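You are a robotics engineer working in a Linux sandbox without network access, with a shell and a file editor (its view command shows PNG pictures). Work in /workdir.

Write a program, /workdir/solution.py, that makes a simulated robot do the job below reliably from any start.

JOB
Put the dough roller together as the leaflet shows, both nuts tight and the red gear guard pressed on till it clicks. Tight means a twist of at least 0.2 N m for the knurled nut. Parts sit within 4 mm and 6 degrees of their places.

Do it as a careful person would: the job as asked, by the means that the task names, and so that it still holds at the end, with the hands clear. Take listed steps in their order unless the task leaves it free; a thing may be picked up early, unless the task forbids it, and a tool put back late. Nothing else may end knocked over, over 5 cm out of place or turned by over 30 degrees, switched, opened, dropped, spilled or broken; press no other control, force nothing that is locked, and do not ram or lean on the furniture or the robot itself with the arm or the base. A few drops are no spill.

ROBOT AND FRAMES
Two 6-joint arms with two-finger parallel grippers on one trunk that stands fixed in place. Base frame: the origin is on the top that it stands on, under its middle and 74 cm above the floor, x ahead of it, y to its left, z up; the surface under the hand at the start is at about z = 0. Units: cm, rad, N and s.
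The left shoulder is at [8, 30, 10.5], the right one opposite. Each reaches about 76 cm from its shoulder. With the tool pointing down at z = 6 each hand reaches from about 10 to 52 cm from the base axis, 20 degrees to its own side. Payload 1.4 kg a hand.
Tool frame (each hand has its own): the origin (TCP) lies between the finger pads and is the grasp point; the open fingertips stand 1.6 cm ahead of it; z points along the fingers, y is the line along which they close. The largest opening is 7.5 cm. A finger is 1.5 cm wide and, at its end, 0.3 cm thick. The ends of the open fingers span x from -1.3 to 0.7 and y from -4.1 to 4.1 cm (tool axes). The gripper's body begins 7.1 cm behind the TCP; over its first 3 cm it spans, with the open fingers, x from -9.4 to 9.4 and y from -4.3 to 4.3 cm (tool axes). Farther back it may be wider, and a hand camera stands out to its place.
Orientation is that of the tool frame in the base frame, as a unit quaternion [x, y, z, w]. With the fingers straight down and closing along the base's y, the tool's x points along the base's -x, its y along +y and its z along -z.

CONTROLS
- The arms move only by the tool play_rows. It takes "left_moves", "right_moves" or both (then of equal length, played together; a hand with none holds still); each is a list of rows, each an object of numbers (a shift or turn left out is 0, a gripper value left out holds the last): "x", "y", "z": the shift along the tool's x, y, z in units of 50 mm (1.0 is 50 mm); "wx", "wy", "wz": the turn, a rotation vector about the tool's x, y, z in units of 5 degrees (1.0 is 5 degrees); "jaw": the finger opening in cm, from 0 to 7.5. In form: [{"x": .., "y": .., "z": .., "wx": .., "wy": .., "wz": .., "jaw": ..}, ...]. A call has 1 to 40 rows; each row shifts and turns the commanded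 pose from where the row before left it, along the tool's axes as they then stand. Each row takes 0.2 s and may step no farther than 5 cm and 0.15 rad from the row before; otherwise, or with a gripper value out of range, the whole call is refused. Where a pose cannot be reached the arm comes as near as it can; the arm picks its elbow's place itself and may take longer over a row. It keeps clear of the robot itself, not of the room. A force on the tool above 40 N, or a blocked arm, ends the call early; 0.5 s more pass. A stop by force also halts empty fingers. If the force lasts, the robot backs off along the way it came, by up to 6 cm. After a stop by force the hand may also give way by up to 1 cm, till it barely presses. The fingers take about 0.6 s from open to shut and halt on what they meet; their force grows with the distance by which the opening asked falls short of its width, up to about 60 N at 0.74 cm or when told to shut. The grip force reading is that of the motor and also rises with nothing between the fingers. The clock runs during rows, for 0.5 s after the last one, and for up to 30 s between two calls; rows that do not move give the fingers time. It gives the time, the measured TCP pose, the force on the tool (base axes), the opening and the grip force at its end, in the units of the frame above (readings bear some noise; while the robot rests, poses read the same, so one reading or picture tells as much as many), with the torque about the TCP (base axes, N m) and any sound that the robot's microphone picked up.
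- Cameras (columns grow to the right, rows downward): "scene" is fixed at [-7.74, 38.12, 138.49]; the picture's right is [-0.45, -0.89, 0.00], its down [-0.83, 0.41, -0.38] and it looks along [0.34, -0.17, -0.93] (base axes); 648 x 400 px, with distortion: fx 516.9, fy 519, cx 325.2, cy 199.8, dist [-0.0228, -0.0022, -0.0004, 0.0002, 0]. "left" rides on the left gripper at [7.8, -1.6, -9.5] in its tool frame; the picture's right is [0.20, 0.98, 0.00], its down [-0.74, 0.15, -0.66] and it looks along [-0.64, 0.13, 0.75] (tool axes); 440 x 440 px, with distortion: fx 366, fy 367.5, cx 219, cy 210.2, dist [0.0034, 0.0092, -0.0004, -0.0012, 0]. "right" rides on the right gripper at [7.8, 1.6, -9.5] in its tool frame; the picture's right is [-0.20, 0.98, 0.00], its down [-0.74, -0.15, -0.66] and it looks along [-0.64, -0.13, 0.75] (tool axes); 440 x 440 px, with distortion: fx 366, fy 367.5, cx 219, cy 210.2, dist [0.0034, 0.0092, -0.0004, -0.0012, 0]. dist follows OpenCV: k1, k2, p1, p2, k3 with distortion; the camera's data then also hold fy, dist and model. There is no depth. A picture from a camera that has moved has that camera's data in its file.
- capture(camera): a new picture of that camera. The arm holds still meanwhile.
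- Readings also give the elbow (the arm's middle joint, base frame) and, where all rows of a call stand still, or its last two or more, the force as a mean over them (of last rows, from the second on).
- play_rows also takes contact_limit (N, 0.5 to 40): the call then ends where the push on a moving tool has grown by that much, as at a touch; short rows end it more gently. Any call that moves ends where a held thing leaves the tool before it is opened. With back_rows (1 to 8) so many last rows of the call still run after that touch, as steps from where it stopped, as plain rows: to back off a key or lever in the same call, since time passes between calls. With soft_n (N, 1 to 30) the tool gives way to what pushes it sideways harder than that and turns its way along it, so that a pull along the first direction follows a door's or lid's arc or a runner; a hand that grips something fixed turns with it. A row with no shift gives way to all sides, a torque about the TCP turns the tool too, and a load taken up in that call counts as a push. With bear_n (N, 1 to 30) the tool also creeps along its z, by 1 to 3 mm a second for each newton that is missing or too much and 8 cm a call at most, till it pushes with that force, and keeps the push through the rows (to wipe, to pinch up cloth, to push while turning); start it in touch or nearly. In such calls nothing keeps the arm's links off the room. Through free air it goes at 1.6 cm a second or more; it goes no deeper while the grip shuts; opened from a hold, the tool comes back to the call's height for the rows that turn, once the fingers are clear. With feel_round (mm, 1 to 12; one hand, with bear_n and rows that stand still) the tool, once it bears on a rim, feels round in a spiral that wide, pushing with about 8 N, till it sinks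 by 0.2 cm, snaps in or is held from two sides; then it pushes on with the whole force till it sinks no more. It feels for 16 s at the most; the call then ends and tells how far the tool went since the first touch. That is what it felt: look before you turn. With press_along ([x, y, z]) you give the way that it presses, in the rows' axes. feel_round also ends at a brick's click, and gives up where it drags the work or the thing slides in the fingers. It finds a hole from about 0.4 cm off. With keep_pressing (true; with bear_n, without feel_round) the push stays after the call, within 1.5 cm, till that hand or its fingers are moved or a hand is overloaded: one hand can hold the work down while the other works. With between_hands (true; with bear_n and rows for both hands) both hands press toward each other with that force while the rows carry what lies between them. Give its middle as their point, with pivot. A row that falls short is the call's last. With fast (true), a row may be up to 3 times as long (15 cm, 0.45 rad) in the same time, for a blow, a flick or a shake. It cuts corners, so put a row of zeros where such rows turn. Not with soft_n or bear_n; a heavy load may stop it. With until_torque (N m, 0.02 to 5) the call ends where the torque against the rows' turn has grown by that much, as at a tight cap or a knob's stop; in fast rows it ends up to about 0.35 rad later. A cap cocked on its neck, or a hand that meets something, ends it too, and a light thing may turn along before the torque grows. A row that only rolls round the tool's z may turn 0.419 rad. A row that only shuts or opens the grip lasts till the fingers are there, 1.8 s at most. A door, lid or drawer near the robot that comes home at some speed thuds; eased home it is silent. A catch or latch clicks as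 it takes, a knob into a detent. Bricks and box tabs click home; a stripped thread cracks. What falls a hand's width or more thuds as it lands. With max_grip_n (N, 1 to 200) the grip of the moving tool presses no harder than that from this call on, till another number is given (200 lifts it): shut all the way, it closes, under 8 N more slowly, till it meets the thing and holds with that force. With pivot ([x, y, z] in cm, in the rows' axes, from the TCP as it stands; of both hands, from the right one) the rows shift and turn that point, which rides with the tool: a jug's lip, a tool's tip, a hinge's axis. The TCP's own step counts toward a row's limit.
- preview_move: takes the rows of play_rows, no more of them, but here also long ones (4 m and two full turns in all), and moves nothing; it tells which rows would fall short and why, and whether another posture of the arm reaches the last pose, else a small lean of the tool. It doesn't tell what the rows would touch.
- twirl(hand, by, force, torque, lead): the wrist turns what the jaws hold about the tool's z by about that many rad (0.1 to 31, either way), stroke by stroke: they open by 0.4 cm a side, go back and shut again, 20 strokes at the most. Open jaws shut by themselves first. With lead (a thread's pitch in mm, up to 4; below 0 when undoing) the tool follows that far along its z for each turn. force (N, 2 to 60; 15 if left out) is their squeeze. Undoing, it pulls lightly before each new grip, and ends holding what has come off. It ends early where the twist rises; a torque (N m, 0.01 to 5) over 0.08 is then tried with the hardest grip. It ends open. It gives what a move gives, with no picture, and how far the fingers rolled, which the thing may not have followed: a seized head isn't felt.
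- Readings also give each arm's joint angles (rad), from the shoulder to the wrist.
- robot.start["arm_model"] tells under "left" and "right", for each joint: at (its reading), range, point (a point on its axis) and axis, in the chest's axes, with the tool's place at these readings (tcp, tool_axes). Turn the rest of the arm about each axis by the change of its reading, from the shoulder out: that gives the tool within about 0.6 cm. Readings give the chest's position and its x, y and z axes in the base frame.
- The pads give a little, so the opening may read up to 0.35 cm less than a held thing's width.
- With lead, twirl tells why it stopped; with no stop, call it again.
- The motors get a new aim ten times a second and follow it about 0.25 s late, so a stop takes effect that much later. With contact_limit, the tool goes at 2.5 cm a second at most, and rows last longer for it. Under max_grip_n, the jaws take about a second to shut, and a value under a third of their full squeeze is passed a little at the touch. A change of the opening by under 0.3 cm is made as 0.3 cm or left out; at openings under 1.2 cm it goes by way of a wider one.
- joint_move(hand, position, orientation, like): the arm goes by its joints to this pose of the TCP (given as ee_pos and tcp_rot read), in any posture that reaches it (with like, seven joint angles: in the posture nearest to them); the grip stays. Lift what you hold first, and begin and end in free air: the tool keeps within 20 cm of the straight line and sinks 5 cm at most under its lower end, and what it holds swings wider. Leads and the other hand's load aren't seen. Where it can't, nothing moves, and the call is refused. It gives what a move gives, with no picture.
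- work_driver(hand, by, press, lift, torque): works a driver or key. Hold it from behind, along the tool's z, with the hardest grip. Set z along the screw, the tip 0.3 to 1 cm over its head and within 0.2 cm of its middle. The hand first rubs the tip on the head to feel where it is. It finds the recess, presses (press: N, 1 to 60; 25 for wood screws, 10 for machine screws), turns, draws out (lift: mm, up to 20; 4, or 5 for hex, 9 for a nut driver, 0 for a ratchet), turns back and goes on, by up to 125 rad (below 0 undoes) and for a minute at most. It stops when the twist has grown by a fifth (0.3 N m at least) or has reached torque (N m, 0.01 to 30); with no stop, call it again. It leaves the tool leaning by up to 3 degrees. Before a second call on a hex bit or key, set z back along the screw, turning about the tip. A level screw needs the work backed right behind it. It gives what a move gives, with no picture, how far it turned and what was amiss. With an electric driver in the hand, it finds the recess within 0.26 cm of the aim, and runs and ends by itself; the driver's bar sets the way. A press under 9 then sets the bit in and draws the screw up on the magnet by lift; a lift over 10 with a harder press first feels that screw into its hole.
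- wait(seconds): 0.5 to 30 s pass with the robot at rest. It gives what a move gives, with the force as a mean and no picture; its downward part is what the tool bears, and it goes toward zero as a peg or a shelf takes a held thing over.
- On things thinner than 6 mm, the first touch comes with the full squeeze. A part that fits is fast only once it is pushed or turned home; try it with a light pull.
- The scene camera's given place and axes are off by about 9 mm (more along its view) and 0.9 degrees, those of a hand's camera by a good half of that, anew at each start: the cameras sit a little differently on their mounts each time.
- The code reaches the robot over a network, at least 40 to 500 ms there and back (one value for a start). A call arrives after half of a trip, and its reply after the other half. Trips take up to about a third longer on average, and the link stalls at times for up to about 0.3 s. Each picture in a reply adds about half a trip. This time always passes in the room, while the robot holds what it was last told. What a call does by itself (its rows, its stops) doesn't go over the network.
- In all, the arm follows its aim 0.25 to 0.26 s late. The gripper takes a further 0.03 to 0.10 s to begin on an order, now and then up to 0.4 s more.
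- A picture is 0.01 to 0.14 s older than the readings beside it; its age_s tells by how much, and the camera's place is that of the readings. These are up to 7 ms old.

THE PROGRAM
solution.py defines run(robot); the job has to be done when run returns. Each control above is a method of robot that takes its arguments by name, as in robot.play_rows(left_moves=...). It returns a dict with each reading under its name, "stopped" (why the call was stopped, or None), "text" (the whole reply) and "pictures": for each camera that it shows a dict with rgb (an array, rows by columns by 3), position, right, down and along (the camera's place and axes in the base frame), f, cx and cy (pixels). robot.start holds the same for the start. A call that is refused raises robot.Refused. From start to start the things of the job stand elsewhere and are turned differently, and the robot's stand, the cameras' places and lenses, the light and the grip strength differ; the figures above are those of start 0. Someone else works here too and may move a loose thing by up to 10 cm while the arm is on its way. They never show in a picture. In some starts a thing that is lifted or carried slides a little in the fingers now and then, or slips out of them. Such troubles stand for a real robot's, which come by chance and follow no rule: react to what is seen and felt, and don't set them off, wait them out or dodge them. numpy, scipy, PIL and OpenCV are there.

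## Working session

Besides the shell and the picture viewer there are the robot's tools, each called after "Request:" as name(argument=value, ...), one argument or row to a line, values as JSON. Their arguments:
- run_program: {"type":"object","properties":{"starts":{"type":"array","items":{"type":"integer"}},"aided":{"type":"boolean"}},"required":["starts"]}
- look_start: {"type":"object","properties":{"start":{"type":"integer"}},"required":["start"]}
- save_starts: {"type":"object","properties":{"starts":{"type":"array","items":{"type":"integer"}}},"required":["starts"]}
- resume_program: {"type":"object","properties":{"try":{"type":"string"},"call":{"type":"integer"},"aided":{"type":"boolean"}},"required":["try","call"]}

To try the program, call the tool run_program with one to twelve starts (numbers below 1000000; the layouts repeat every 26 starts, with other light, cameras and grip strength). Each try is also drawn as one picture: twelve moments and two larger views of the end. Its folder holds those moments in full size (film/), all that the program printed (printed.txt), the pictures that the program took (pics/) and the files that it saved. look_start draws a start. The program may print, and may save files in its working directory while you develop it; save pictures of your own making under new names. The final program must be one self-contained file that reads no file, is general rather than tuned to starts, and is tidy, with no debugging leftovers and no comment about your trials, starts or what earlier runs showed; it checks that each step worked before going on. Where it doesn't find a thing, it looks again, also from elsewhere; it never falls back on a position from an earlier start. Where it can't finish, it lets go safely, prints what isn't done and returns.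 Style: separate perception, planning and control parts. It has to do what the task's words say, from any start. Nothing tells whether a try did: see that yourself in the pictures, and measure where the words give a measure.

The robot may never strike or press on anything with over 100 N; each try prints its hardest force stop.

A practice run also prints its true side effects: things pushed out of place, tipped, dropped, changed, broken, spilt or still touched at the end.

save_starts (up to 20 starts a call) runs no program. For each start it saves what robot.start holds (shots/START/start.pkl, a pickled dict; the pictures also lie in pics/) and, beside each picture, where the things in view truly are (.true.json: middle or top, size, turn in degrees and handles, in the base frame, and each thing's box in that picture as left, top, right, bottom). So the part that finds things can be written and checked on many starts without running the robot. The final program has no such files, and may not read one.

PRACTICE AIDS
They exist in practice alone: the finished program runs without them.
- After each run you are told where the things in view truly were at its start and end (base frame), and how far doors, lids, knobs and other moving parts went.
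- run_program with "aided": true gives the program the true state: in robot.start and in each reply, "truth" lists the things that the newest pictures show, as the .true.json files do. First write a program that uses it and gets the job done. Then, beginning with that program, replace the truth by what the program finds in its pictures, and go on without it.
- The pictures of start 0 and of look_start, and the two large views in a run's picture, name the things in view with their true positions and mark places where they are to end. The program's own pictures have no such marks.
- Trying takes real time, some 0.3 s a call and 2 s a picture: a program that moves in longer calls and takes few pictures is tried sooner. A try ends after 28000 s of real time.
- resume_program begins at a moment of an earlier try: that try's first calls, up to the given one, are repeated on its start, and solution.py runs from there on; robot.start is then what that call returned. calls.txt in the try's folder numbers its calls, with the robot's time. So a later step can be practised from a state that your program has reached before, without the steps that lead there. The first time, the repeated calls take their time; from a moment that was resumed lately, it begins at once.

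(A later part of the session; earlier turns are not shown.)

```bash
cd /workdir; cat src/d_edges.py src/d_tints.py
```

```text
# ======================================================================================
# Perception: pictures, and fitting a shape's edges to them
# ======================================================================================

class Picture:
    """A camera's picture. `veil` marks the pixels in which the robot itself is in the way."""

    def __init__(self, shot):
        self.focal = np.array([shot['f'], shot.get('fy', shot['f'])])
        self.centre = np.array([shot['cx'], shot['cy']])
        self.lens = np.array(shot.get('dist', np.zeros(5)), float)
        self.pose = pose(shot['position'], orthonormal(np.c_[shot['right'], shot['down'], shot['along']]))
        self.rgb = np.asarray(shot['rgb'])
        self.size = np.array(self.rgb.shape[1::-1])
        self.smooth = cv2.GaussianBlur(self.rgb.astype(np.float32), (0, 0), 0.8)
        self.slope_x = cv2.Scharr(self.smooth, -1, 1, 0) / 32
        self.slope_y = cv2.Scharr(self.smooth, -1, 0, 1) / 32
        self.grain = 1.5 + 0.03 * self.smooth.mean(-1)
        self.veil = np.zeros(self.rgb.shape[:2], np.uint8)

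    def halved(self):
        small = Picture(dict(f=self.focal[0] / 2, fy=self.focal[1] / 2, cx=self.centre[0] / 2 - 0.25, cy=self.centre[1] / 2 - 0.25,
                             dist=self.lens, rgb=cv2.resize(self.rgb, self.size // 2, interpolation=cv2.INTER_AREA),
                             **dict(zip(('right', 'down', 'along', 'position'), self.pose[:3].T))))
        small.veil = self.veil[::2, ::2].copy()
        return small

    def local(self, T):
        return inv(self.pose) @ T

    def pixels(self, points):
        """Where points, given in the camera's axes, show."""
        depth = np.maximum(points[..., 2], 0.5)
        x, y = np.clip(points[..., 0] / depth, -2, 2), np.clip(points[..., 1] / depth, -2, 2)
        k1, k2, p1, p2, k3 = self.lens
        r = x * x + y * y
        gain = 1 + r * (k1 + r * (k2 + r * k3))
        return np.stack([x * gain + 2 * p1 * x * y + p2 * (r + 2 * x * x),
                         y * gain + p1 * (r + 2 * y * y) + 2 * p2 * x * y], -1) * self.focal + self.centre

    def rays(self, pixels):
        matrix = np.array([[self.focal[0], 0, self.centre[0]], [0, self.focal[1], self.centre[1]], [0, 0, 1]])
        flat = cv2.undistortPoints(np.array(pixels, float).reshape(-1, 1, 2), matrix, self.lens).reshape(-1, 2)
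        return np.c_[flat, np.ones(len(flat))]

    def project(self, points):
        return self.pixels(apply(inv(self.pose), points))

    def on_plane(self, pixels, height=0.0):
        rays = self.rays(pixels) @ self.pose[:3, :3].T
        return self.pose[:3, 3] + rays * (height - self.pose[2, 3]) / np.minimum(rays[:, 2:], -0.02)

    def shows(self, pixels, border=3):
        inside = ((pixels >= border) & (pixels <= self.size - 1 - border)).all(-1)
        column, row = np.moveaxis(np.clip(np.round(pixels), 0, self.size - 1).astype(int), -1, 0)
        return inside & (self.veil[row, column] == 0)

    def silhouette(self, solids, T, grow=0):
        """The pixels that solids at the pose T (in the camera's axes) cover."""
        mask = np.zeros_like(self.veil)
        for solid in solids:
            corners = apply(T, solid.corners)
            if corners[:, 2].max() > 1:
                hull = cv2.convexHull(np.round(self.pixels(corners) * 16).astype(np.int32))
                cv2.fillConvexPoly(mask, hull, 1, shift=4)
        return cv2.dilate(mask, disc(grow)) if grow else mask

    def edge_maps(self):
        """For eight directions, how near each pixel is to an edge across that direction."""
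        maps = []
        for a in np.arange(8) * np.pi / 8:
            across = np.linalg.norm(self.slope_x * np.cos(a) + self.slope_y * np.sin(a), axis=-1)
            along = np.linalg.norm(self.slope_y * np.cos(a) - self.slope_x * np.sin(a), axis=-1)
            edge = saturated(np.maximum(0, across - 1.5 * along) / self.grain) * (self.veil == 0)
            maps.append(cv2.GaussianBlur(edge.astype(np.float32), (0, 0), 2.0))
        return maps


def disc(radius):
    return cv2.getStructuringElement(cv2.MORPH_ELLIPSE, (2 * radius + 1, 2 * radius + 1))


def saturated(strength):
    return strength ** 2 / (1 + strength ** 2)


def sampled(image, pixels):
    return cv2.remap(image, pixels[..., 0].astype(np.float32), pixels[..., 1].astype(np.float32),
                     cv2.INTER_LINEAR, borderMode=cv2.BORDER_REPLICATE)


def firmness(*spreads):
    """The information matrix of a pose that is known to these spreads along and about its own axes."""
    return np.diag(1 / np.array(spreads, float) ** 2)


def carried(information, D):
    """The information about a pose T, as information about the pose T @ D."""
    R, (x, y, z) = D[:3, :3], D[:3, 3]
    A = np.block([[R, np.array([[0, -z, y], [z, 0, -x], [-y, x, 0]]) @ R], [np.zeros((3, 3)), R]])
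    return A.T @ information @ A


@dataclass
class Fit:
    pose: np.ndarray
    support: float = 0.0
    count: int = 0
    information: np.ndarray = field(default_factory=lambda: np.zeros((6, 6)))


class EdgeFitter:
    """Finds the pose of a shape, in the camera's axes, at which its edges lie on those of a picture."""

    def __init__(self, picture, shape, screens=(), keep=None):
        self.picture, self.shape, self.screens, self.keep = picture, shape, screens, keep

    def in_view(self, T):
        index = self.shape.seen_from(inv(T)[:3, 3])
        points = apply(T, self.shape.points[index])
        index = index[(points[:, 2] > 2) & self.picture.shows(self.picture.pixels(points))]
        for screen, place in self.screens:
            local = inv(place)
            index = index[~screen.hides(local[:3, 3], apply(local @ T, self.shape.points[index]), 0.1)]
        return self.keep(self, T, index) if self.keep else index

    def layout(self, T, index):
        """The pixels of the edge points, and the directions across their edges."""
        points = apply(T, self.shape.points[index])
        pixels = self.picture.pixels(points)
        along = unit(self.picture.pixels(points + 0.01 * self.shape.tangents[index] @ T[:3, :3].T) - pixels)
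        return pixels, along[:, ::-1] * [-1, 1]

    def offsets(self, pixels, across, blur):
        """For each edge point, how far off the picture's edge lies, and how sure that is."""
        picture, reach = self.picture, max(2.5, 2.5 * blur)
        steps = np.arange(-reach, reach + 0.01, 0.5 if blur < 3 else 1.0)
        probes = pixels[:, None] + steps[None, :, None] * across[:, None]
        gx, gy = sampled(picture.slope_x, probes), sampled(picture.slope_y, probes)
        nx, ny = across[:, None, :1], across[:, None, 1:]
        slope, skew = np.linalg.norm(gx * nx + gy * ny, axis=-1), np.linalg.norm(gy * nx - gx * ny, axis=-1)
        point, k = np.nonzero((slope[:, 1:-1] > slope[:, :-2]) & (slope[:, 1:-1] >= slope[:, 2:]))
        before, peak, after = slope[point, k], slope[point, k + 1], slope[point, k + 2]
        at = steps[k + 1] + (steps[1] - steps[0]) * (before - after) / np.minimum(2 * (before - 2 * peak + after), -1e-6)
        found = pixels[point] + at[:, None] * across[point]
        weight = saturated(np.maximum(0, peak - 2 * skew[point, k + 1]) / sampled(picture.grain, probes)[point, k + 1])
        weight *= np.exp(-0.5 * (at / blur) ** 2) * picture.shows(found)
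        if blur <= 2 and len(point):
            rival = cKDTree(pixels).query(found)[1]
            nearest = np.abs(((found - pixels[rival]) * across[rival]).sum(1))
            weight *= np.exp(-2 * np.maximum(0, np.abs(at) - nearest) ** 2)
        total = np.bincount(point, weight, len(pixels))
        return np.bincount(point, weight * at, len(pixels)) / (total + 1e-9), total / (total + 0.15)

    def jacobian(self, T, index, across):
        points = apply(T, self.shape.points[index])
        scaled = across * self.picture.focal / points[:, 2:]
        shift = np.c_[scaled, -(scaled * points[:, :2]).sum(1) / points[:, 2]] @ T[:3, :3]
        return np.c_[shift, np.cross(self.shape.points[index], shift)]

    def slide(self, T, reach):
        """T, turned about the camera so that the edges as a whole shift to their best place within reach."""
        index = self.in_view(T)
        if len(index) < 10:
            return T
        pixels, across = self.layout(T, index)
        bins = np.round(np.arctan2(across[:, 1], across[:, 0]) / np.pi * 8).astype(int) % 8
        score = np.zeros((2 * reach + 1, 2 * reach + 1), np.float32)
        padded = [np.pad(edges, reach) for edges in self.picture.edge_maps]
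        for (column, row), k in zip(np.round(pixels).astype(int), bins):
            score += padded[k][row:row + 2 * reach + 1, column:column + 2 * reach + 1]
        shift = np.array(np.unravel_index(score.argmax(), score.shape)[::-1]) - reach
        before, after = unit(self.picture.rays([pixels.mean(0), pixels.mean(0) + shift]))
        return pose(R=rot_of(np.cross(before, after))) @ T

    def refine(self, T, expected, trust, blurs=(5, 3, 2, 1.4, 1, 0.8)):
        """Goes from T to the best fit, held toward the expected pose by the information matrix `trust`."""
        fit = Fit(T)
        for blur in blurs:
            index = self.in_view(T)
            if len(index) < 10:
                return Fit(T)
            for _ in range(3):
                pixels, across = self.layout(T, index)
                offset, sure = self.offsets(pixels, across, blur)
                J = self.jacobian(T, index, across)
                weighted = J * (sure / blur ** 2 / 4)[:, None]
                information = weighted.T @ J
                T = nudged(T, np.linalg.solve(information + trust, weighted.T @ offset + trust @ step_to(T, expected)))
            fit = Fit(T, sure.mean(), len(index), information)
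        return fit


def finger_outline(fitter, T, index):
    """Of the fingers' edge points, those on the outline of their front part."""
    pixels, across = fitter.layout(T, index)
    eye, free = inv(T)[:3, 3], np.zeros(len(index), bool)
    for s in (-1, 1):
        free |= fitter.shape.cast(eye, fitter.picture.rays(pixels + s * across) @ T[:3, :3])[1] < 0
    return index[free & (pixels[:, 1] < 345) & (fitter.shape.points[index, 2] > -4.6)]


MOUNT_TRUST = firmness(0.3, 0.3, 0.6, 0.006, 0.006, 0.006)


def finger_fit(picture, given, opening):
    """The tool's pose in the axes of its own camera, from the fingers in a picture."""
    fitter = EdgeFitter(picture, fingers(round(opening, 2)), keep=finger_outline)
    weak = carried(MOUNT_TRUST, inv(given)) / 4
    return fitter.refine(fitter.slide(inv(given), 22), inv(given), weak, (8, 5, 3, 2, 1.4, 1, 0.8))


def find_mount(given, fits):
    """The camera's true pose on the tool, from its given pose and several finger fits."""
    total, pull = MOUNT_TRUST.copy(), np.zeros(6)
    for fit in fits:
        if fit.support > 0.6:
            information = carried(fit.information, inv(fit.pose))
            total += information
            pull += (information + MOUNT_TRUST / 4) @ step_to(given, inv(fit.pose))
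    return nudged(given, np.linalg.solve(total, pull))


# ======================================================================================
# Perception: finding things by their paint and outline
# ======================================================================================

# A pixel's tint is its brightness, warmth and yellowness, as logarithms and less those of the table around it.
# For each paint: its mean tint, the spreads, and how brightness and yellowness rise with warmth.
PAINTS = {
    'table': ((0.0, 0.0, 0.0), (0.06, 0.045, 0.009), (-1.3, 0.07)),
    'shade': ((-0.2, 0.02, 0.0), (0.2, 0.05, 0.011), (-1.0, 0.08)),
    'wood': ((0.08, 0.12, -0.01), (0.11, 0.045, 0.01), (-0.5, 0.1)),
    'brown': ((-0.63, 0.15, -0.05), (0.22, 0.09, 0.023), (-1.1, 0.1)),
    'brass': ((-0.42, 0.53, 0.17), (0.19, 0.33, 0.027), (-0.74, 0.3)),
    'red': ((-0.59, 0.56, -0.42), (0.18, 0.24, 0.12), (-0.5, 0.0)),
    'blue': ((-0.4, -1.0, -0.11), (0.2, 0.2, 0.022), (0.86, 0.0)),
    'black': ((-1.1, -0.27, -0.06), (0.32, 0.19, 0.022), (0.0, 0.15)),
    'steel': ((0.03, -0.36, -0.05), (0.26, 0.12, 0.016), (-1.2, 0.13)),
    'white': ((0.33, -0.44, -0.055), (0.16, 0.07, 0.012), (-1.6, 0.1))}


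def tints_of(picture):
    """The picture's tints. The table is the most common warm colour, and the light on it changes slowly."""
    r, g, b = np.moveaxis(np.log(cv2.GaussianBlur(picture.rgb.astype(np.float32), (0, 0), 0.6) + 4), -1, 0)
    tint = np.stack([(r + g + b) / 3, r - b, g - (r + b) / 2], -1)
    warm = (np.abs(tint[..., 1] - 0.65) < 0.27) & (np.abs(tint[..., 2] - 0.08) < 0.07) & (picture.veil == 0)
    tint -= np.median(tint[warm], 0) if warm.sum() > 200 else np.float32([4.85, 0.62, 0.08])
    for spread, tolerance in ((40, 0.14), (14, 0.07)):
        weight = warm * np.exp(-0.5 * ((tint / np.float32([0.3, tolerance, 0.025])) ** 2).sum(-1))
        sums = cv2.GaussianBlur(np.dstack([tint * weight[..., None], weight]), (0, 0), spread)
        tint -= sums[..., :3] / (sums[..., 3:] + 0.01)
    return tint


def paint_scores(tint):
    """For each paint, the log odds of each pixel against its showing whatever else. `around` is for the bare table."""
    density = {}
    for paint, (mean, spread, (brighter, yellower)) in PAINTS.items():
        off = tint - np.float32(mean)
        off -= off[..., 1:2] * np.float32([brighter, 0, yellower])
        density[paint] = (1 + ((off / np.float32(spread)) ** 2).sum(-1) / 8) ** -5.5 / float(np.prod(spread))
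    bare = 0.75 * density['table'] + 0.25 * density['shade']
    anything = bare + 0.01 * sum(density.values()) + 0.05
    return {paint: np.log(np.clip(value / anything, 0.1, 50)) for paint, value in {**density, 'around': bare}.items()}


def table_outline(picture, tint, known):
    """The corners of the table that the robot stands on, as far as a picture from above shows it."""
    bare = cv2.morphologyEx(((paint_scores(tint)['around'] > -0.7) & known).astype(np.uint8), cv2.MORPH_OPEN, disc(4))
    patch = cv2.connectedComponents(bare)[1]
    rows, columns = np.nonzero(bare)
    places = picture.on_plane(np.c_[columns, rows])[:, :2]
    own = np.isin(patch[rows, columns], patch[rows, columns][np.linalg.norm(places - [25, 0], axis=1) < 50])
    return cv2.convexHull(places[own].astype(np.float32))[:, 0]


def depth_within(outline, places):
    """How far places on the table's plane lie inside a convex outline."""
    sides = ConvexHull(outline).equations
    return -(places[..., :2] @ sides[:, :2].T + sides[:, 2]).max(-1)


@dataclass(eq=False)
class Find:
    """`score` sums the log odds over the thing's area, `quality` is their mean, and `seen` is the share of it in view."""
    kind: Kind
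    pose: np.ndarray
    score: float = 0.0
    quality: float = 0.0
    seen: float = 0.0


class Finder:
    """Finds things in a picture's tints, leaving out the pixels that other things have claimed."""

    GOOD, BAND = 0.55, 4

    def __init__(self, picture, tint, known, outline):
        self.picture, self.scores = picture, paint_scores(tint)
        self.scores['known'] = np.ones_like(self.scores['around'])
        grid = np.stack(np.meshgrid(*(np.arange(0, n, 2) for n in picture.size)), -1)
        on_table = depth_within(outline, picture.on_plane(grid.reshape(-1, 2))).reshape(grid.shape[:2]) > 0
        self.leave_out(~(known & on_table.repeat(2, 0).repeat(2, 1)))
        self.scores['around'][self.scores['known'] == 0] = -0.6
        self.leave_out(np.pad(np.zeros(picture.size[::-1] - 2, bool), 1, constant_values=True))

    def leave_out(self, mask):
        for scores in self.scores.values():
            scores[mask] = 0

    def claim(self, thing):
        grow = 5 if thing.kind is LEAFLET else 2
        self.leave_out(self.picture.silhouette(thing.kind.shape.solids + thing.kind.behind[:1], self.picture.local(thing.pose), grow) > 0)

    def scale_at(self, point):
        return self.picture.focal[0] / max(8.0, np.linalg.norm(point - self.picture.pose[:3, 3]))

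    def stamp(self, kind, T):
        """A corner pixel, and from there on what share of each pixel the thing's paints and a band around it cover."""
        solids = kind.shape.solids
        corners = apply(T, kind.shape.corners)
        pixels = self.picture.project(corners).clip(-0.3 * self.picture.size, 1.3 * self.picture.size)
        corner = np.floor(pixels.min(0)).astype(int) - self.BAND
        size = np.ceil(pixels.max(0)).astype(int) + self.BAND + 1 - corner
        cuts = np.cumsum([len(solid.corners) for solid in solids])[:-1]
        outlines = np.split(np.round(((pixels - corner) * 3 + 1) * 4).astype(np.int32), cuts)
        paints, canvas = list(dict.fromkeys(solid.paint for solid in solids)), np.zeros(3 * size[::-1], np.uint8)
        for k in np.argsort([heights.max() for heights in np.split(corners[:, 2], cuts)]):
            cv2.fillConvexPoly(canvas, cv2.convexHull(outlines[k]), 1 + paints.index(solids[k].paint), shift=2)
        masks = {paint: cv2.resize(np.float32(canvas == k + 1), size, interpolation=cv2.INTER_AREA) for k, paint in enumerate(paints)}
        whole = sum(masks.values())
        masks['around'] = cv2.dilate(whole, disc(self.BAND - 1)) - cv2.dilate(whole, disc(1))
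        return corner, masks, whole

    def match(self, kind, T, reach):
        """The best place within `reach` cm for a thing turned as in T."""
        middle = apply(T, kind.shape.middle)
        scale = self.scale_at(middle)
        reach = int(np.ceil(reach * scale))
        corner, masks, whole = self.stamp(kind, T)
        size = np.array(whole.shape[::-1])
        centre = corner + (size - 1) / 2
        scores = sum(cv2.matchTemplate(cv2.getRectSubPix(self.scores[paint], size + 2 * reach, centre), mask, cv2.TM_CCORR)
                     for paint, mask in masks.items())
        shift = np.array(cv2.minMaxLoc(scores)[3]) - reach
        moved = self.picture.on_plane([self.picture.project(middle) + shift], middle[2])[0]
        seen, area = (cv2.getRectSubPix(self.scores['known'], size, centre + shift) * whole).sum(), whole.sum() + 1e-6
        return Find(kind, shifted(T, moved - middle), scores.max() / scale ** 2, scores.max() / max(seen, 0.5 * area), seen / area)

    def finds_at(self, kind, pixel, reach, rests):
        """For each way of lying, the turn and place near a pixel that fit best; the best first."""
        finds = []
        for rest in rests:
            middle = apply(rest, kind.shape.middle)
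            place = self.picture.on_plane([pixel], middle[2])[0]
            start, step = shifted(rest, place - middle), min(20 * DEG, 1.8 / kind.shape.radius)
            best = max((self.match(kind, turned(start, place, yaw), reach) for yaw in np.arange(0, kind.period(rest), step)),
                       key=lambda find: find.score)
            for turn in (step / 2, step / 4):
                best = max((self.match(kind, turned(best.pose, apply(best.pose, kind.shape.middle), yaw), 0.8) for yaw in (0, -turn, turn)),
                           key=lambda find: find.score)
            best.score *= 1.0 if rest is kind.usual[0] else 0.9
            finds.append(best)
        return sorted(finds, key=lambda find: -find.score)

    def spots(self, kind):
        """The few pixels around which the most of a kind's main paint lies."""
        shape, scale = kind.shape, self.scale_at(self.picture.on_plane([self.picture.size / 2])[0])
        paint = np.maximum(self.scores[shape.solids[0].paint], 0)
        amount = cv2.GaussianBlur(paint, (0, 0), 0.3 * scale * (shape.high - shape.low)[:2].min())
        window = np.ones([2 * int(0.4 * scale * shape.radius) + 3] * 2, np.uint8)
        rows, columns = np.nonzero((amount == cv2.dilate(amount, window)) & (amount > 0.25))
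        strongest = np.argsort(-amount[rows, columns])[:int(np.clip(30 / shape.radius, 1, 5))]
        return list(zip(columns[strongest], rows[strongest]))

    def search(self, wanted, any_way_up, refuted=()):
        """Finds as many of the wanted kinds as it can, big things first, but none where it has been refuted."""
        wanted, found = list(wanted), []
        for group in BY_SIZE:
            finds = {}
            while kinds := [kind for kind in group if kind in wanted]:
                finds = {(kind, spot): self.match(kind, finds[kind, spot].pose, 0.5) if (kind, spot) in finds else
                         self.finds_at(kind, spot, 0.55 * kind.shape.radius + 0.3, kind.ways if any_way_up else kind.usual[:1])[0]
                         for kind in kinds for spot in self.spots(kind)}
                good = [find for find in finds.values() if find.quality > self.GOOD
                        and not any(thing.kind is find.kind and distance(thing.pose, find.pose)[0] < 1.5 for thing in refuted)]
                if not good:
                    break
                found.append(max(good, key=lambda find: find.score))
                wanted.remove(found[-1].kind)
                self.claim(found[-1])
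        return found
```

```bash
cd /workdir; cat src/e_calibration.py src/f_world.py src/g_sight.py src/h_space.py
```

```text
# ======================================================================================
# Perception: where the hands truly are
# ======================================================================================

class Calibration:
    """Learns each arm's joint offsets and the shift of its foot from its camera's views of the frame."""

    SPREAD = np.r_[np.array([0.6, 0.7, 0.5, 2.0, 1.3, 2.6]) * DEG, 0.45, 0.3, 0.12]
    TOOL_SAG = pose((-0.12, 0.0, -0.15))
    PIVOT = pose((0, 0, 8))
    SLOP = np.diag(np.r_[[0.06] * 3, [0.1 * DEG] * 3] ** 2)

    def __init__(self):
        self.errors = {side: np.zeros(9) for side in SIDES}
        self.frames, self.views = [], []

    def true_tool(self, side, q, errors=None):
        errors = self.errors[side] if errors is None else errors
        return pose(errors[6:]) @ tool_at(side, q + errors[:6]) @ self.TOOL_SAG

    def posture(self, side, T):
        """The joint readings at which the tool truly has this pose (or these poses)."""
        errors = self.errors[side]
        return posture_for(side, pose(-errors[6:]) @ T @ inv(self.TOOL_SAG)) - errors[:6]

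    def count(self, side):
        return sum(view[0] == side for view in self.views)

    @property
    def frame(self):
        return flat_pose(*self.frames[-1])

    def frame_is_near(self, T):
        """Starts a new record of the frame's place, as after it has been moved."""
        self.frames.append(np.array([T[0, 3], T[1, 3], yaw_of(T)]))

    def add(self, side, q, seen, information):
        """Takes in the frame's pose in the tool's axes, as seen at the joint readings q."""
        spread = np.linalg.inv(carried(information, self.PIVOT) + np.eye(6)) + self.SLOP
        weight = np.linalg.cholesky(np.linalg.inv(spread)).T
        self.views.append((side, q, seen @ self.PIVOT, weight, len(self.frames) - 1))
        own = [view for view in self.views if view[0] == side]
        if len(own) > 40:
            self.views = [view for view in self.views if view is not own[10]]
        self.solve()

    def solve(self):
        sides, postures, seen, weights, record = (np.array(column) for column in zip(*self.views))
        start = np.array(self.frames)

        def misfit(x):
            tools = np.zeros_like(seen)
            for side, errors in zip(SIDES, x[:18].reshape(2, 9) * self.SPREAD):
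                tools[sides == side] = self.true_tool(side, postures[sides == side], errors)
            frames = np.array([inv(flat_pose(*frame) @ self.PIVOT) for frame in start + x[18:].reshape(-1, 3)])
            D = frames[record] @ tools @ seen
            steps = np.c_[D[:, :3, 3], Rotation.from_matrix(D[:, :3, :3]).as_rotvec()]
            return np.r_[np.einsum('nij,nj->ni', weights, steps).ravel(), x[:18], 0.1 * x[18:]]

        x = np.r_[np.concatenate([self.errors[side] / self.SPREAD for side in SIDES]), np.zeros(start.size)]
        for loss in ('linear', 'soft_l1'):
            x = least_squares(misfit, x, loss=loss, f_scale=2.5, max_nfev=10).x
        self.errors = dict(zip(SIDES, x[:18].reshape(2, 9) * self.SPREAD))
        self.frames = list(start + x[18:].reshape(-1, 3))


@dataclass(eq=False)
class Hold:
    """A thing between the fingers, and its pose in the tool's axes."""
    thing: Thing
    pose: np.ndarray
    width: float


class World:
    """What is known about the robot and the things around it. `seated` tells which thing each step has put on the frame,
    and `slack` how far those that are not yet fast stand above their seats."""

    def __init__(self):
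        self.calibration = Calibration()
        self.things, self.frame, self.seated, self.slack = [], None, {}, {}
        self.postures, self.openings, self.holds = {}, {}, dict.fromkeys(SIDES)

    def tool(self, side):
        return self.calibration.true_tool(side, self.postures[side])

    def loose(self, kind):
        return [thing for thing in self.things if thing.kind is kind and thing not in self.seated.values()]

    def refresh(self):
        """Lets the frame follow the calibration, the seated parts the frame and the held ones their hands."""
        if self.calibration.frames:
            self.frame.pose = self.calibration.frame
        for step, thing in self.seated.items():
            thing.pose = shifted(self.frame.pose @ step.seat, UP * self.slack.get(step, 0))
        for side, hold in self.holds.items():
            if hold:
                hold.thing.pose = self.tool(side) @ hold.pose


class Setback(Exception):
    """Something did not work out; the job takes stock and tries again."""


# ======================================================================================
# Perception: measuring things with the hands' cameras
# ======================================================================================

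class Sight:
    """Takes pictures and brings the world up to date with them."""

    def __init__(self, robot, world, arms):
        self.robot, self.world, self.arms = robot, world, arms
        self.given, self.mounts, self.finger_shots = {}, {}, {side: [] for side in SIDES}
        for side in SIDES:
            picture = Picture(robot.start['pictures'][side])
            self.given[side] = inv(arms.read[side]) @ picture.pose
            self.learn_mount(side, picture)

    def learn_mount(self, side, picture):
        self.finger_shots[side].append(finger_fit(picture, self.given[side], self.world.openings[side]))
        self.mounts[side] = find_mount(self.given[side], self.finger_shots[side])

    def look(self, side):
        picture = Picture(self.robot.capture(camera=side)['pictures'][side])
        self.arms.note(side, picture.pose @ inv(self.given[side]))
        if not self.world.holds[side] and len(self.finger_shots[side]) < 8 and self.world.openings[side] > 3:
            self.learn_mount(side, picture)
        picture.side = side
        picture.pose = self.world.tool(side) @ self.mounts[side]
        picture.veil = picture.silhouette(fingers(round(self.world.openings[side], 1)).solids, inv(self.mounts[side]), 3)
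        picture.veil[385:] = 1
        return picture

    def fitter(self, picture, thing):
        """An edge fitter for a thing, which leaves out what other things hide of it."""
        eye, reach = picture.pose[:3, 3], thing.kind.shape.radius
        way, screens = thing.middle - eye, []
        for other in self.world.things:
            along = np.clip((other.middle - eye) @ way / (way @ way), 0, 1)
            if other is not thing and other.exact and np.linalg.norm(eye + along * way - other.middle) < reach + other.kind.shape.radius:
                screens.append((other.kind.shape, picture.local(other.pose)))
        return EdgeFitter(picture, thing.kind.shape, screens)

    def frame_in(self, picture):
        """Measures the frame and learns from it where the hand is. Returns its pose as this picture has it, or None."""
        world, side = self.world, picture.side
        fitter, T = self.fitter(picture, world.frame), picture.local(world.frame.pose)
        for loose in (False, True)[world.calibration.count(side) < 3:]:
            if loose:
                fit = fitter.refine(fitter.slide(T, 70), T, firmness(2, 2, 2, 0.1, 0.1, 0.1), (8, 6, 4, 3, 2, 1.4, 1, 0.8))
            else:
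                fit = fitter.refine(T, T, firmness(0.4, 0.4, 0.4, 0.02, 0.02, 0.02))
            if fit.support > 0.42 and fit.count > 150:
                break
        else:
            return None
        if not world.calibration.frames:
            world.calibration.frame_is_near(picture.pose @ fit.pose)
        world.calibration.add(side, world.postures[side], self.mounts[side] @ fit.pose, fit.information)
        world.frame.exact = True
        world.refresh()
        picture.pose = world.tool(side) @ self.mounts[side]
        return picture.pose @ fit.pose

    def held_in(self, picture):
        """Measures how the held part sits between the fingers. Returns how well its edges were found."""
        hold, mount = self.world.holds[picture.side], self.mounts[picture.side]
        fitter, T = self.fitter(picture, hold.thing), inv(mount) @ hold.pose
        trust = carried(firmness(0.4, 0.05, 0.3, 0.01, 0.1, 0.01), hold.pose)
        fit = max((fitter.refine(start, T, trust, blurs) for start, blurs in
                   ((T, (3, 2, 1.4, 1, 0.8)), (fitter.slide(T, 30), (6, 4, 3, 2, 1.4, 1, 0.8)))), key=lambda fit: fit.support)
        if fit.support > 0.35:
            hold.pose = hold.thing.kind.twin_nearest(mount @ fit.pose, hold.pose)
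            self.world.refresh()
        return fit.support

    def thing_in(self, picture, thing, reach=0):
        """Measures a loose thing near where it is thought to be. Returns how well its edges were found."""
        fitter, T = self.fitter(picture, thing), picture.local(thing.pose)
        trust = carried(firmness(1.5, 1.5, 0.4, 0.02, 0.02, 0.2), pose(R=thing.pose[:3, :3]))
        fit = fitter.refine(fitter.slide(T, reach) if reach else T, T, trust, (6, 4, 3, 2, 1.4, 1, 0.8))
        if fit.support > 0.4:
            thing.pose, thing.exact = thing.kind.twin_nearest(picture.pose @ fit.pose, thing.pose), True
        return fit.support


# ======================================================================================
# Planning: free space and paths
# ======================================================================================

def skin(solids, spacing):
    """Points spread over the outside of solids."""
    points = []
    for solid in solids:
        low, high = solid.low, solid.high
        ahead_low, ahead_high = np.roll(low, -1, 0), np.roll(high, -1, 0)
        patches = list(zip(low, ahead_low, high, ahead_high))
        for end in (low, high):
            patches += [(a, b, end.mean(0), end.mean(0)) for a, b in zip(end, np.roll(end, -1, 0))]
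        for a, b, c, d in patches:
            u, v = (np.linspace(0, 1, int(np.linalg.norm(e) / spacing * 2) + 2) for e in (b - a, c - a))
            u, v = u[:, None, None], v[None, :, None]
            points.append(((a + u * (b - a)) * (1 - v) + (c + u * (d - c)) * v).reshape(-1, 3))
    points = np.vstack(points)
    points = points[np.min([solid.depth(points) for solid in solids], 0) > -0.05]
    outermost = np.argsort(-np.linalg.norm(points - points.mean(0), axis=1), kind='stable')
    first = np.unique(np.floor(points[outermost] / spacing), axis=0, return_index=True)[1]
    return np.vstack([points[outermost[first]]] + [solid.corners for solid in solids if not solid.smooth])


@functools.lru_cache(200)
def hand_skin(side, opening, spacing):
    return skin(hand_solids(side, opening), spacing)


@functools.lru_cache(2)
def hand_outline(side):
    """The outermost corners of the hand behind its fingers."""
    corners = np.vstack([solid.corners for solid in hand_solids(side, 4.0)])
    corners = corners[corners[:, 2] < -2]
    return corners[ConvexHull(corners).vertices]


@functools.lru_cache(50)
def part_skin(kind, spacing):
    return skin(kind.shape.solids, spacing)


class Space:
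    """Obstacles, as groups of solids, and how far points stay from them."""

    FAR = 3.0

    def __init__(self, groups):
        self.groups = []
        for solids in groups:
            bounds = np.array([[solid.corners.min(0), solid.corners.max(0)] for solid in solids]) + [[-self.FAR], [self.FAR]]
            self.groups.append((bounds[:, 0].min(0), bounds[:, 1].max(0), list(zip(solids, bounds))))

    def gaps(self, points):
        """For each cloud of points (the last axis but one), its least distance from an obstacle."""
        flat = points.reshape(-1, 3)
        gap, low, high = np.full(len(flat), self.FAR), flat.min(0), flat.max(0)
        for group_low, group_high, members in self.groups:
            if (group_low < high).all() and (group_high > low).all():
                near = np.flatnonzero(((flat > group_low) & (flat < group_high)).all(1))
                some = flat[near]
                for solid, (solid_low, solid_high) in members if len(near) else ():
                    inside = ((some > solid_low) & (some < solid_high)).all(1)
                    gap[near[inside]] = np.minimum(gap[near[inside]], solid.depth(some[inside]))
        return gap.reshape(points.shape[:-1]).min(-1)


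def placed(points, poses):
    """A cloud of points at each of several poses."""
    poses = np.asarray(poses)
    return points @ np.swapaxes(poses[..., :3, :3], -1, -2) + poses[..., None, :3, 3]


SPHERE = unit(np.array([v for v in itertools.product((-1, 0, 1), repeat=3) if np.abs(v).sum() in (1, 3)], float))


class Surroundings:
    """How far one arm, with what it holds, stays from the table, the things and the rest of the robot."""

    def __init__(self, world, side, without=(), alone=False):
        self.world, self.side, self.hold = world, side, world.holds[side]
        things = [thing for thing in world.things if thing not in without and not (self.hold and thing is self.hold.thing)]
        arms = [] if alone else [arm_solids(other_side(side), world.postures[other_side(side)], FULL_OPENING)]
        self.space = Space([[solid.moved(thing.pose) for solid in thing.kind.bulk] for thing in things]
                           + arms + [MAST[:1], FEET.solids + COLUMNS])

    def gaps(self, postures, opening, spacing=0.9, loaded=True, floor=0.0):
        points = hand_skin(self.side, round(opening, 1), spacing)
        if self.hold and loaded:
            points = np.vstack([points, apply(self.hold.pose, part_skin(self.hold.thing.kind, spacing))])
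        hand = placed(points, self.world.calibration.true_tool(self.side, postures))
        joints = chain(self.side, postures)[1]
        shares = np.array([0.7, 1, 1.2, 1.4, 1.6, 1.8, 2, 2.5, 3])
        link = np.minimum(shares.astype(int), 2)
        axis = joints[:, link] + (shares - link)[:, None] * (joints[:, link + 1] - joints[:, link])
        arm = (axis[:, :, None] + 4.0 * SPHERE).reshape(len(postures), -1, 3)
        upper, offset = unit(joints[:, 1:2] - joints[:, :1]), hand[:, ::4] - joints[:, :1]
        offset -= np.clip((offset * upper).sum(-1, keepdims=True), 0, UPPER_ARM) * upper
        return np.min([self.space.gaps(hand), self.space.gaps(arm), hand[..., 2].min(-1) - floor,
                       np.linalg.norm(offset, axis=-1).min(-1) - 5.0], 0)


def eased(world, side, T, about=None, leeway_wanted=0.04):
    """The posture for the tool pose T, leant outward about a point by as little as lets the arm reach it."""
    about = T[:3, 3] if about is None else about
    axis = unit(np.cross(about - shoulder(side), UP))
    poses = np.array([pose(about, rot_of(axis * a * DEG)) @ shifted(T, -about) for a in range(0, 62, 2)])
    postures = world.calibration.posture(side, poses)
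    within = np.flatnonzero(leeway(postures) > leeway_wanted)
    return postures[within[0]] if len(within) else None


LEVERS = np.array([45.0, 45.0, 35.0, 24.0, 18.0, 11.0])


def travel_between(a, b):
    """About how far the hand's parts move between two postures."""
    return np.linalg.norm((a - b) * LEVERS, axis=-1)


def find_path(world, side, goal, opening):
    """Postures that lead to the goal along straight lines in joint space, well clear of everything."""
    around, start, random = Surroundings(world, side), world.postures[side], np.random.default_rng(0)
    ends = np.array([start, goal])
    end_gaps, end_tools = around.gaps(ends, opening), world.calibration.true_tool(side, ends)
    raised = [eased(world, side, shifted(T, UP * height)) for T in end_tools for height in (2, 4, 7, 11, 16)]
    anchors = np.array([start, goal] + [q for q in raised if q is not None])

    def clear(postures, margin, growth):
        gone = travel_between(postures[:, None], ends).clip(0.5) - 0.5
        return around.gaps(postures, opening) >= np.minimum(margin, (end_gaps - 0.15 + growth * gone).min(1))

    for count, margin, growth in ((40, 2.2, 0.2), (120, 1.5, 0.08), (250, 0.8, 0.02)):
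        a, b = anchors[random.integers(len(anchors), size=(2, count))]
        nodes = a + random.random((count, 1)) * (b - a) + random.normal(size=(count, 6)) * [0.2, 0.25, 0.25, 0.25, 0.15, 0.25]
        nodes = np.vstack([anchors[2:], nodes.clip(JOINT_RANGE[:, 0] + 0.05, JOINT_RANGE[:, 1] - 0.05)])
        nodes = np.vstack([ends, nodes[clear(nodes, margin, growth) & (tool_at(side, nodes)[:, 2, 2] < -0.2)]])
        lengths, checked = travel_between(nodes[:, None], nodes) + 2.0, set()
        while len(checked) < 2 * count:
            before = dijkstra(lengths, indices=1, return_predecessors=True)[1]
            route = [0]
            while route[-1] > 1 or len(route) == 1:
                route.append(before[route[-1]])
            if route[-1] < 0:
                break
            for i, j in zip(route, route[1:]):
                if frozenset((i, j)) not in checked:
                    checked.add(frozenset((i, j)))
                    if not clear(np.linspace(nodes[i], nodes[j], int(lengths[i, j] / 1.6) + 3), margin, growth).all():
                        lengths[i, j] = lengths[j, i] = np.inf
                        break
            else:
                return nodes[route[1:]]
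    raise Setback('no free path for the %s arm' % side)


def parking(world, side, outward):
    """A folded posture, turned by about the given angle toward the arm's own side, that is clear of everything."""
    angles = outward * SIDES[side] + np.array([0, -10, 10, -20, 20, -35, -50, -70, -90]) * DEG * SIDES[side]
    postures = posture_for(side, np.array([pose(shoulder(side) + [22 * np.cos(a), 22 * np.sin(a), 13.5], pointing(a, 25 * DEG))
                                           for a in angles]))
    return postures[Surroundings(world, side, alone=True).gaps(postures, FULL_OPENING).argmax()]


def viewpoints(world, side, mount, target, ranges, count, opening=FULL_OPENING):
    """Postures, clear of everything, from which the hand's camera has a point well in view; the nearest first."""
    random, tries = np.random.default_rng(len(world.calibration.views)), 600
    bearing = np.arctan2(*(target - shoulder(side))[1::-1])
    R = (turns(2, bearing + random.uniform(-0.6, 0.6, tries)) @ DOWN @ turns(1, -random.uniform(-0.15, 0.9, tries))
         @ turns(2, random.uniform(-1.9, 1.9, tries)))
    tools = np.tile(np.eye(4), (tries, 1, 1))
    seen = apply(mount, random.uniform(*ranges, (tries, 1)) * unit(np.array([0, -0.22, 1])))
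    tools[:, :3, :3], tools[:, :3, 3] = R, target - np.einsum('nij,nj->ni', R, seen)
    postures = world.calibration.posture(side, tools)
    postures = postures[(leeway(postures) > 0.06) & ((R @ mount[:3, 2])[:, 2] < -0.55)]
    postures = postures[np.argsort(travel_between(postures, world.postures[side]))][:count * 30]
    if len(postures):
        postures = postures[Surroundings(world, side).gaps(postures, opening) >= Space.FAR - 0.1]
    return postures
```

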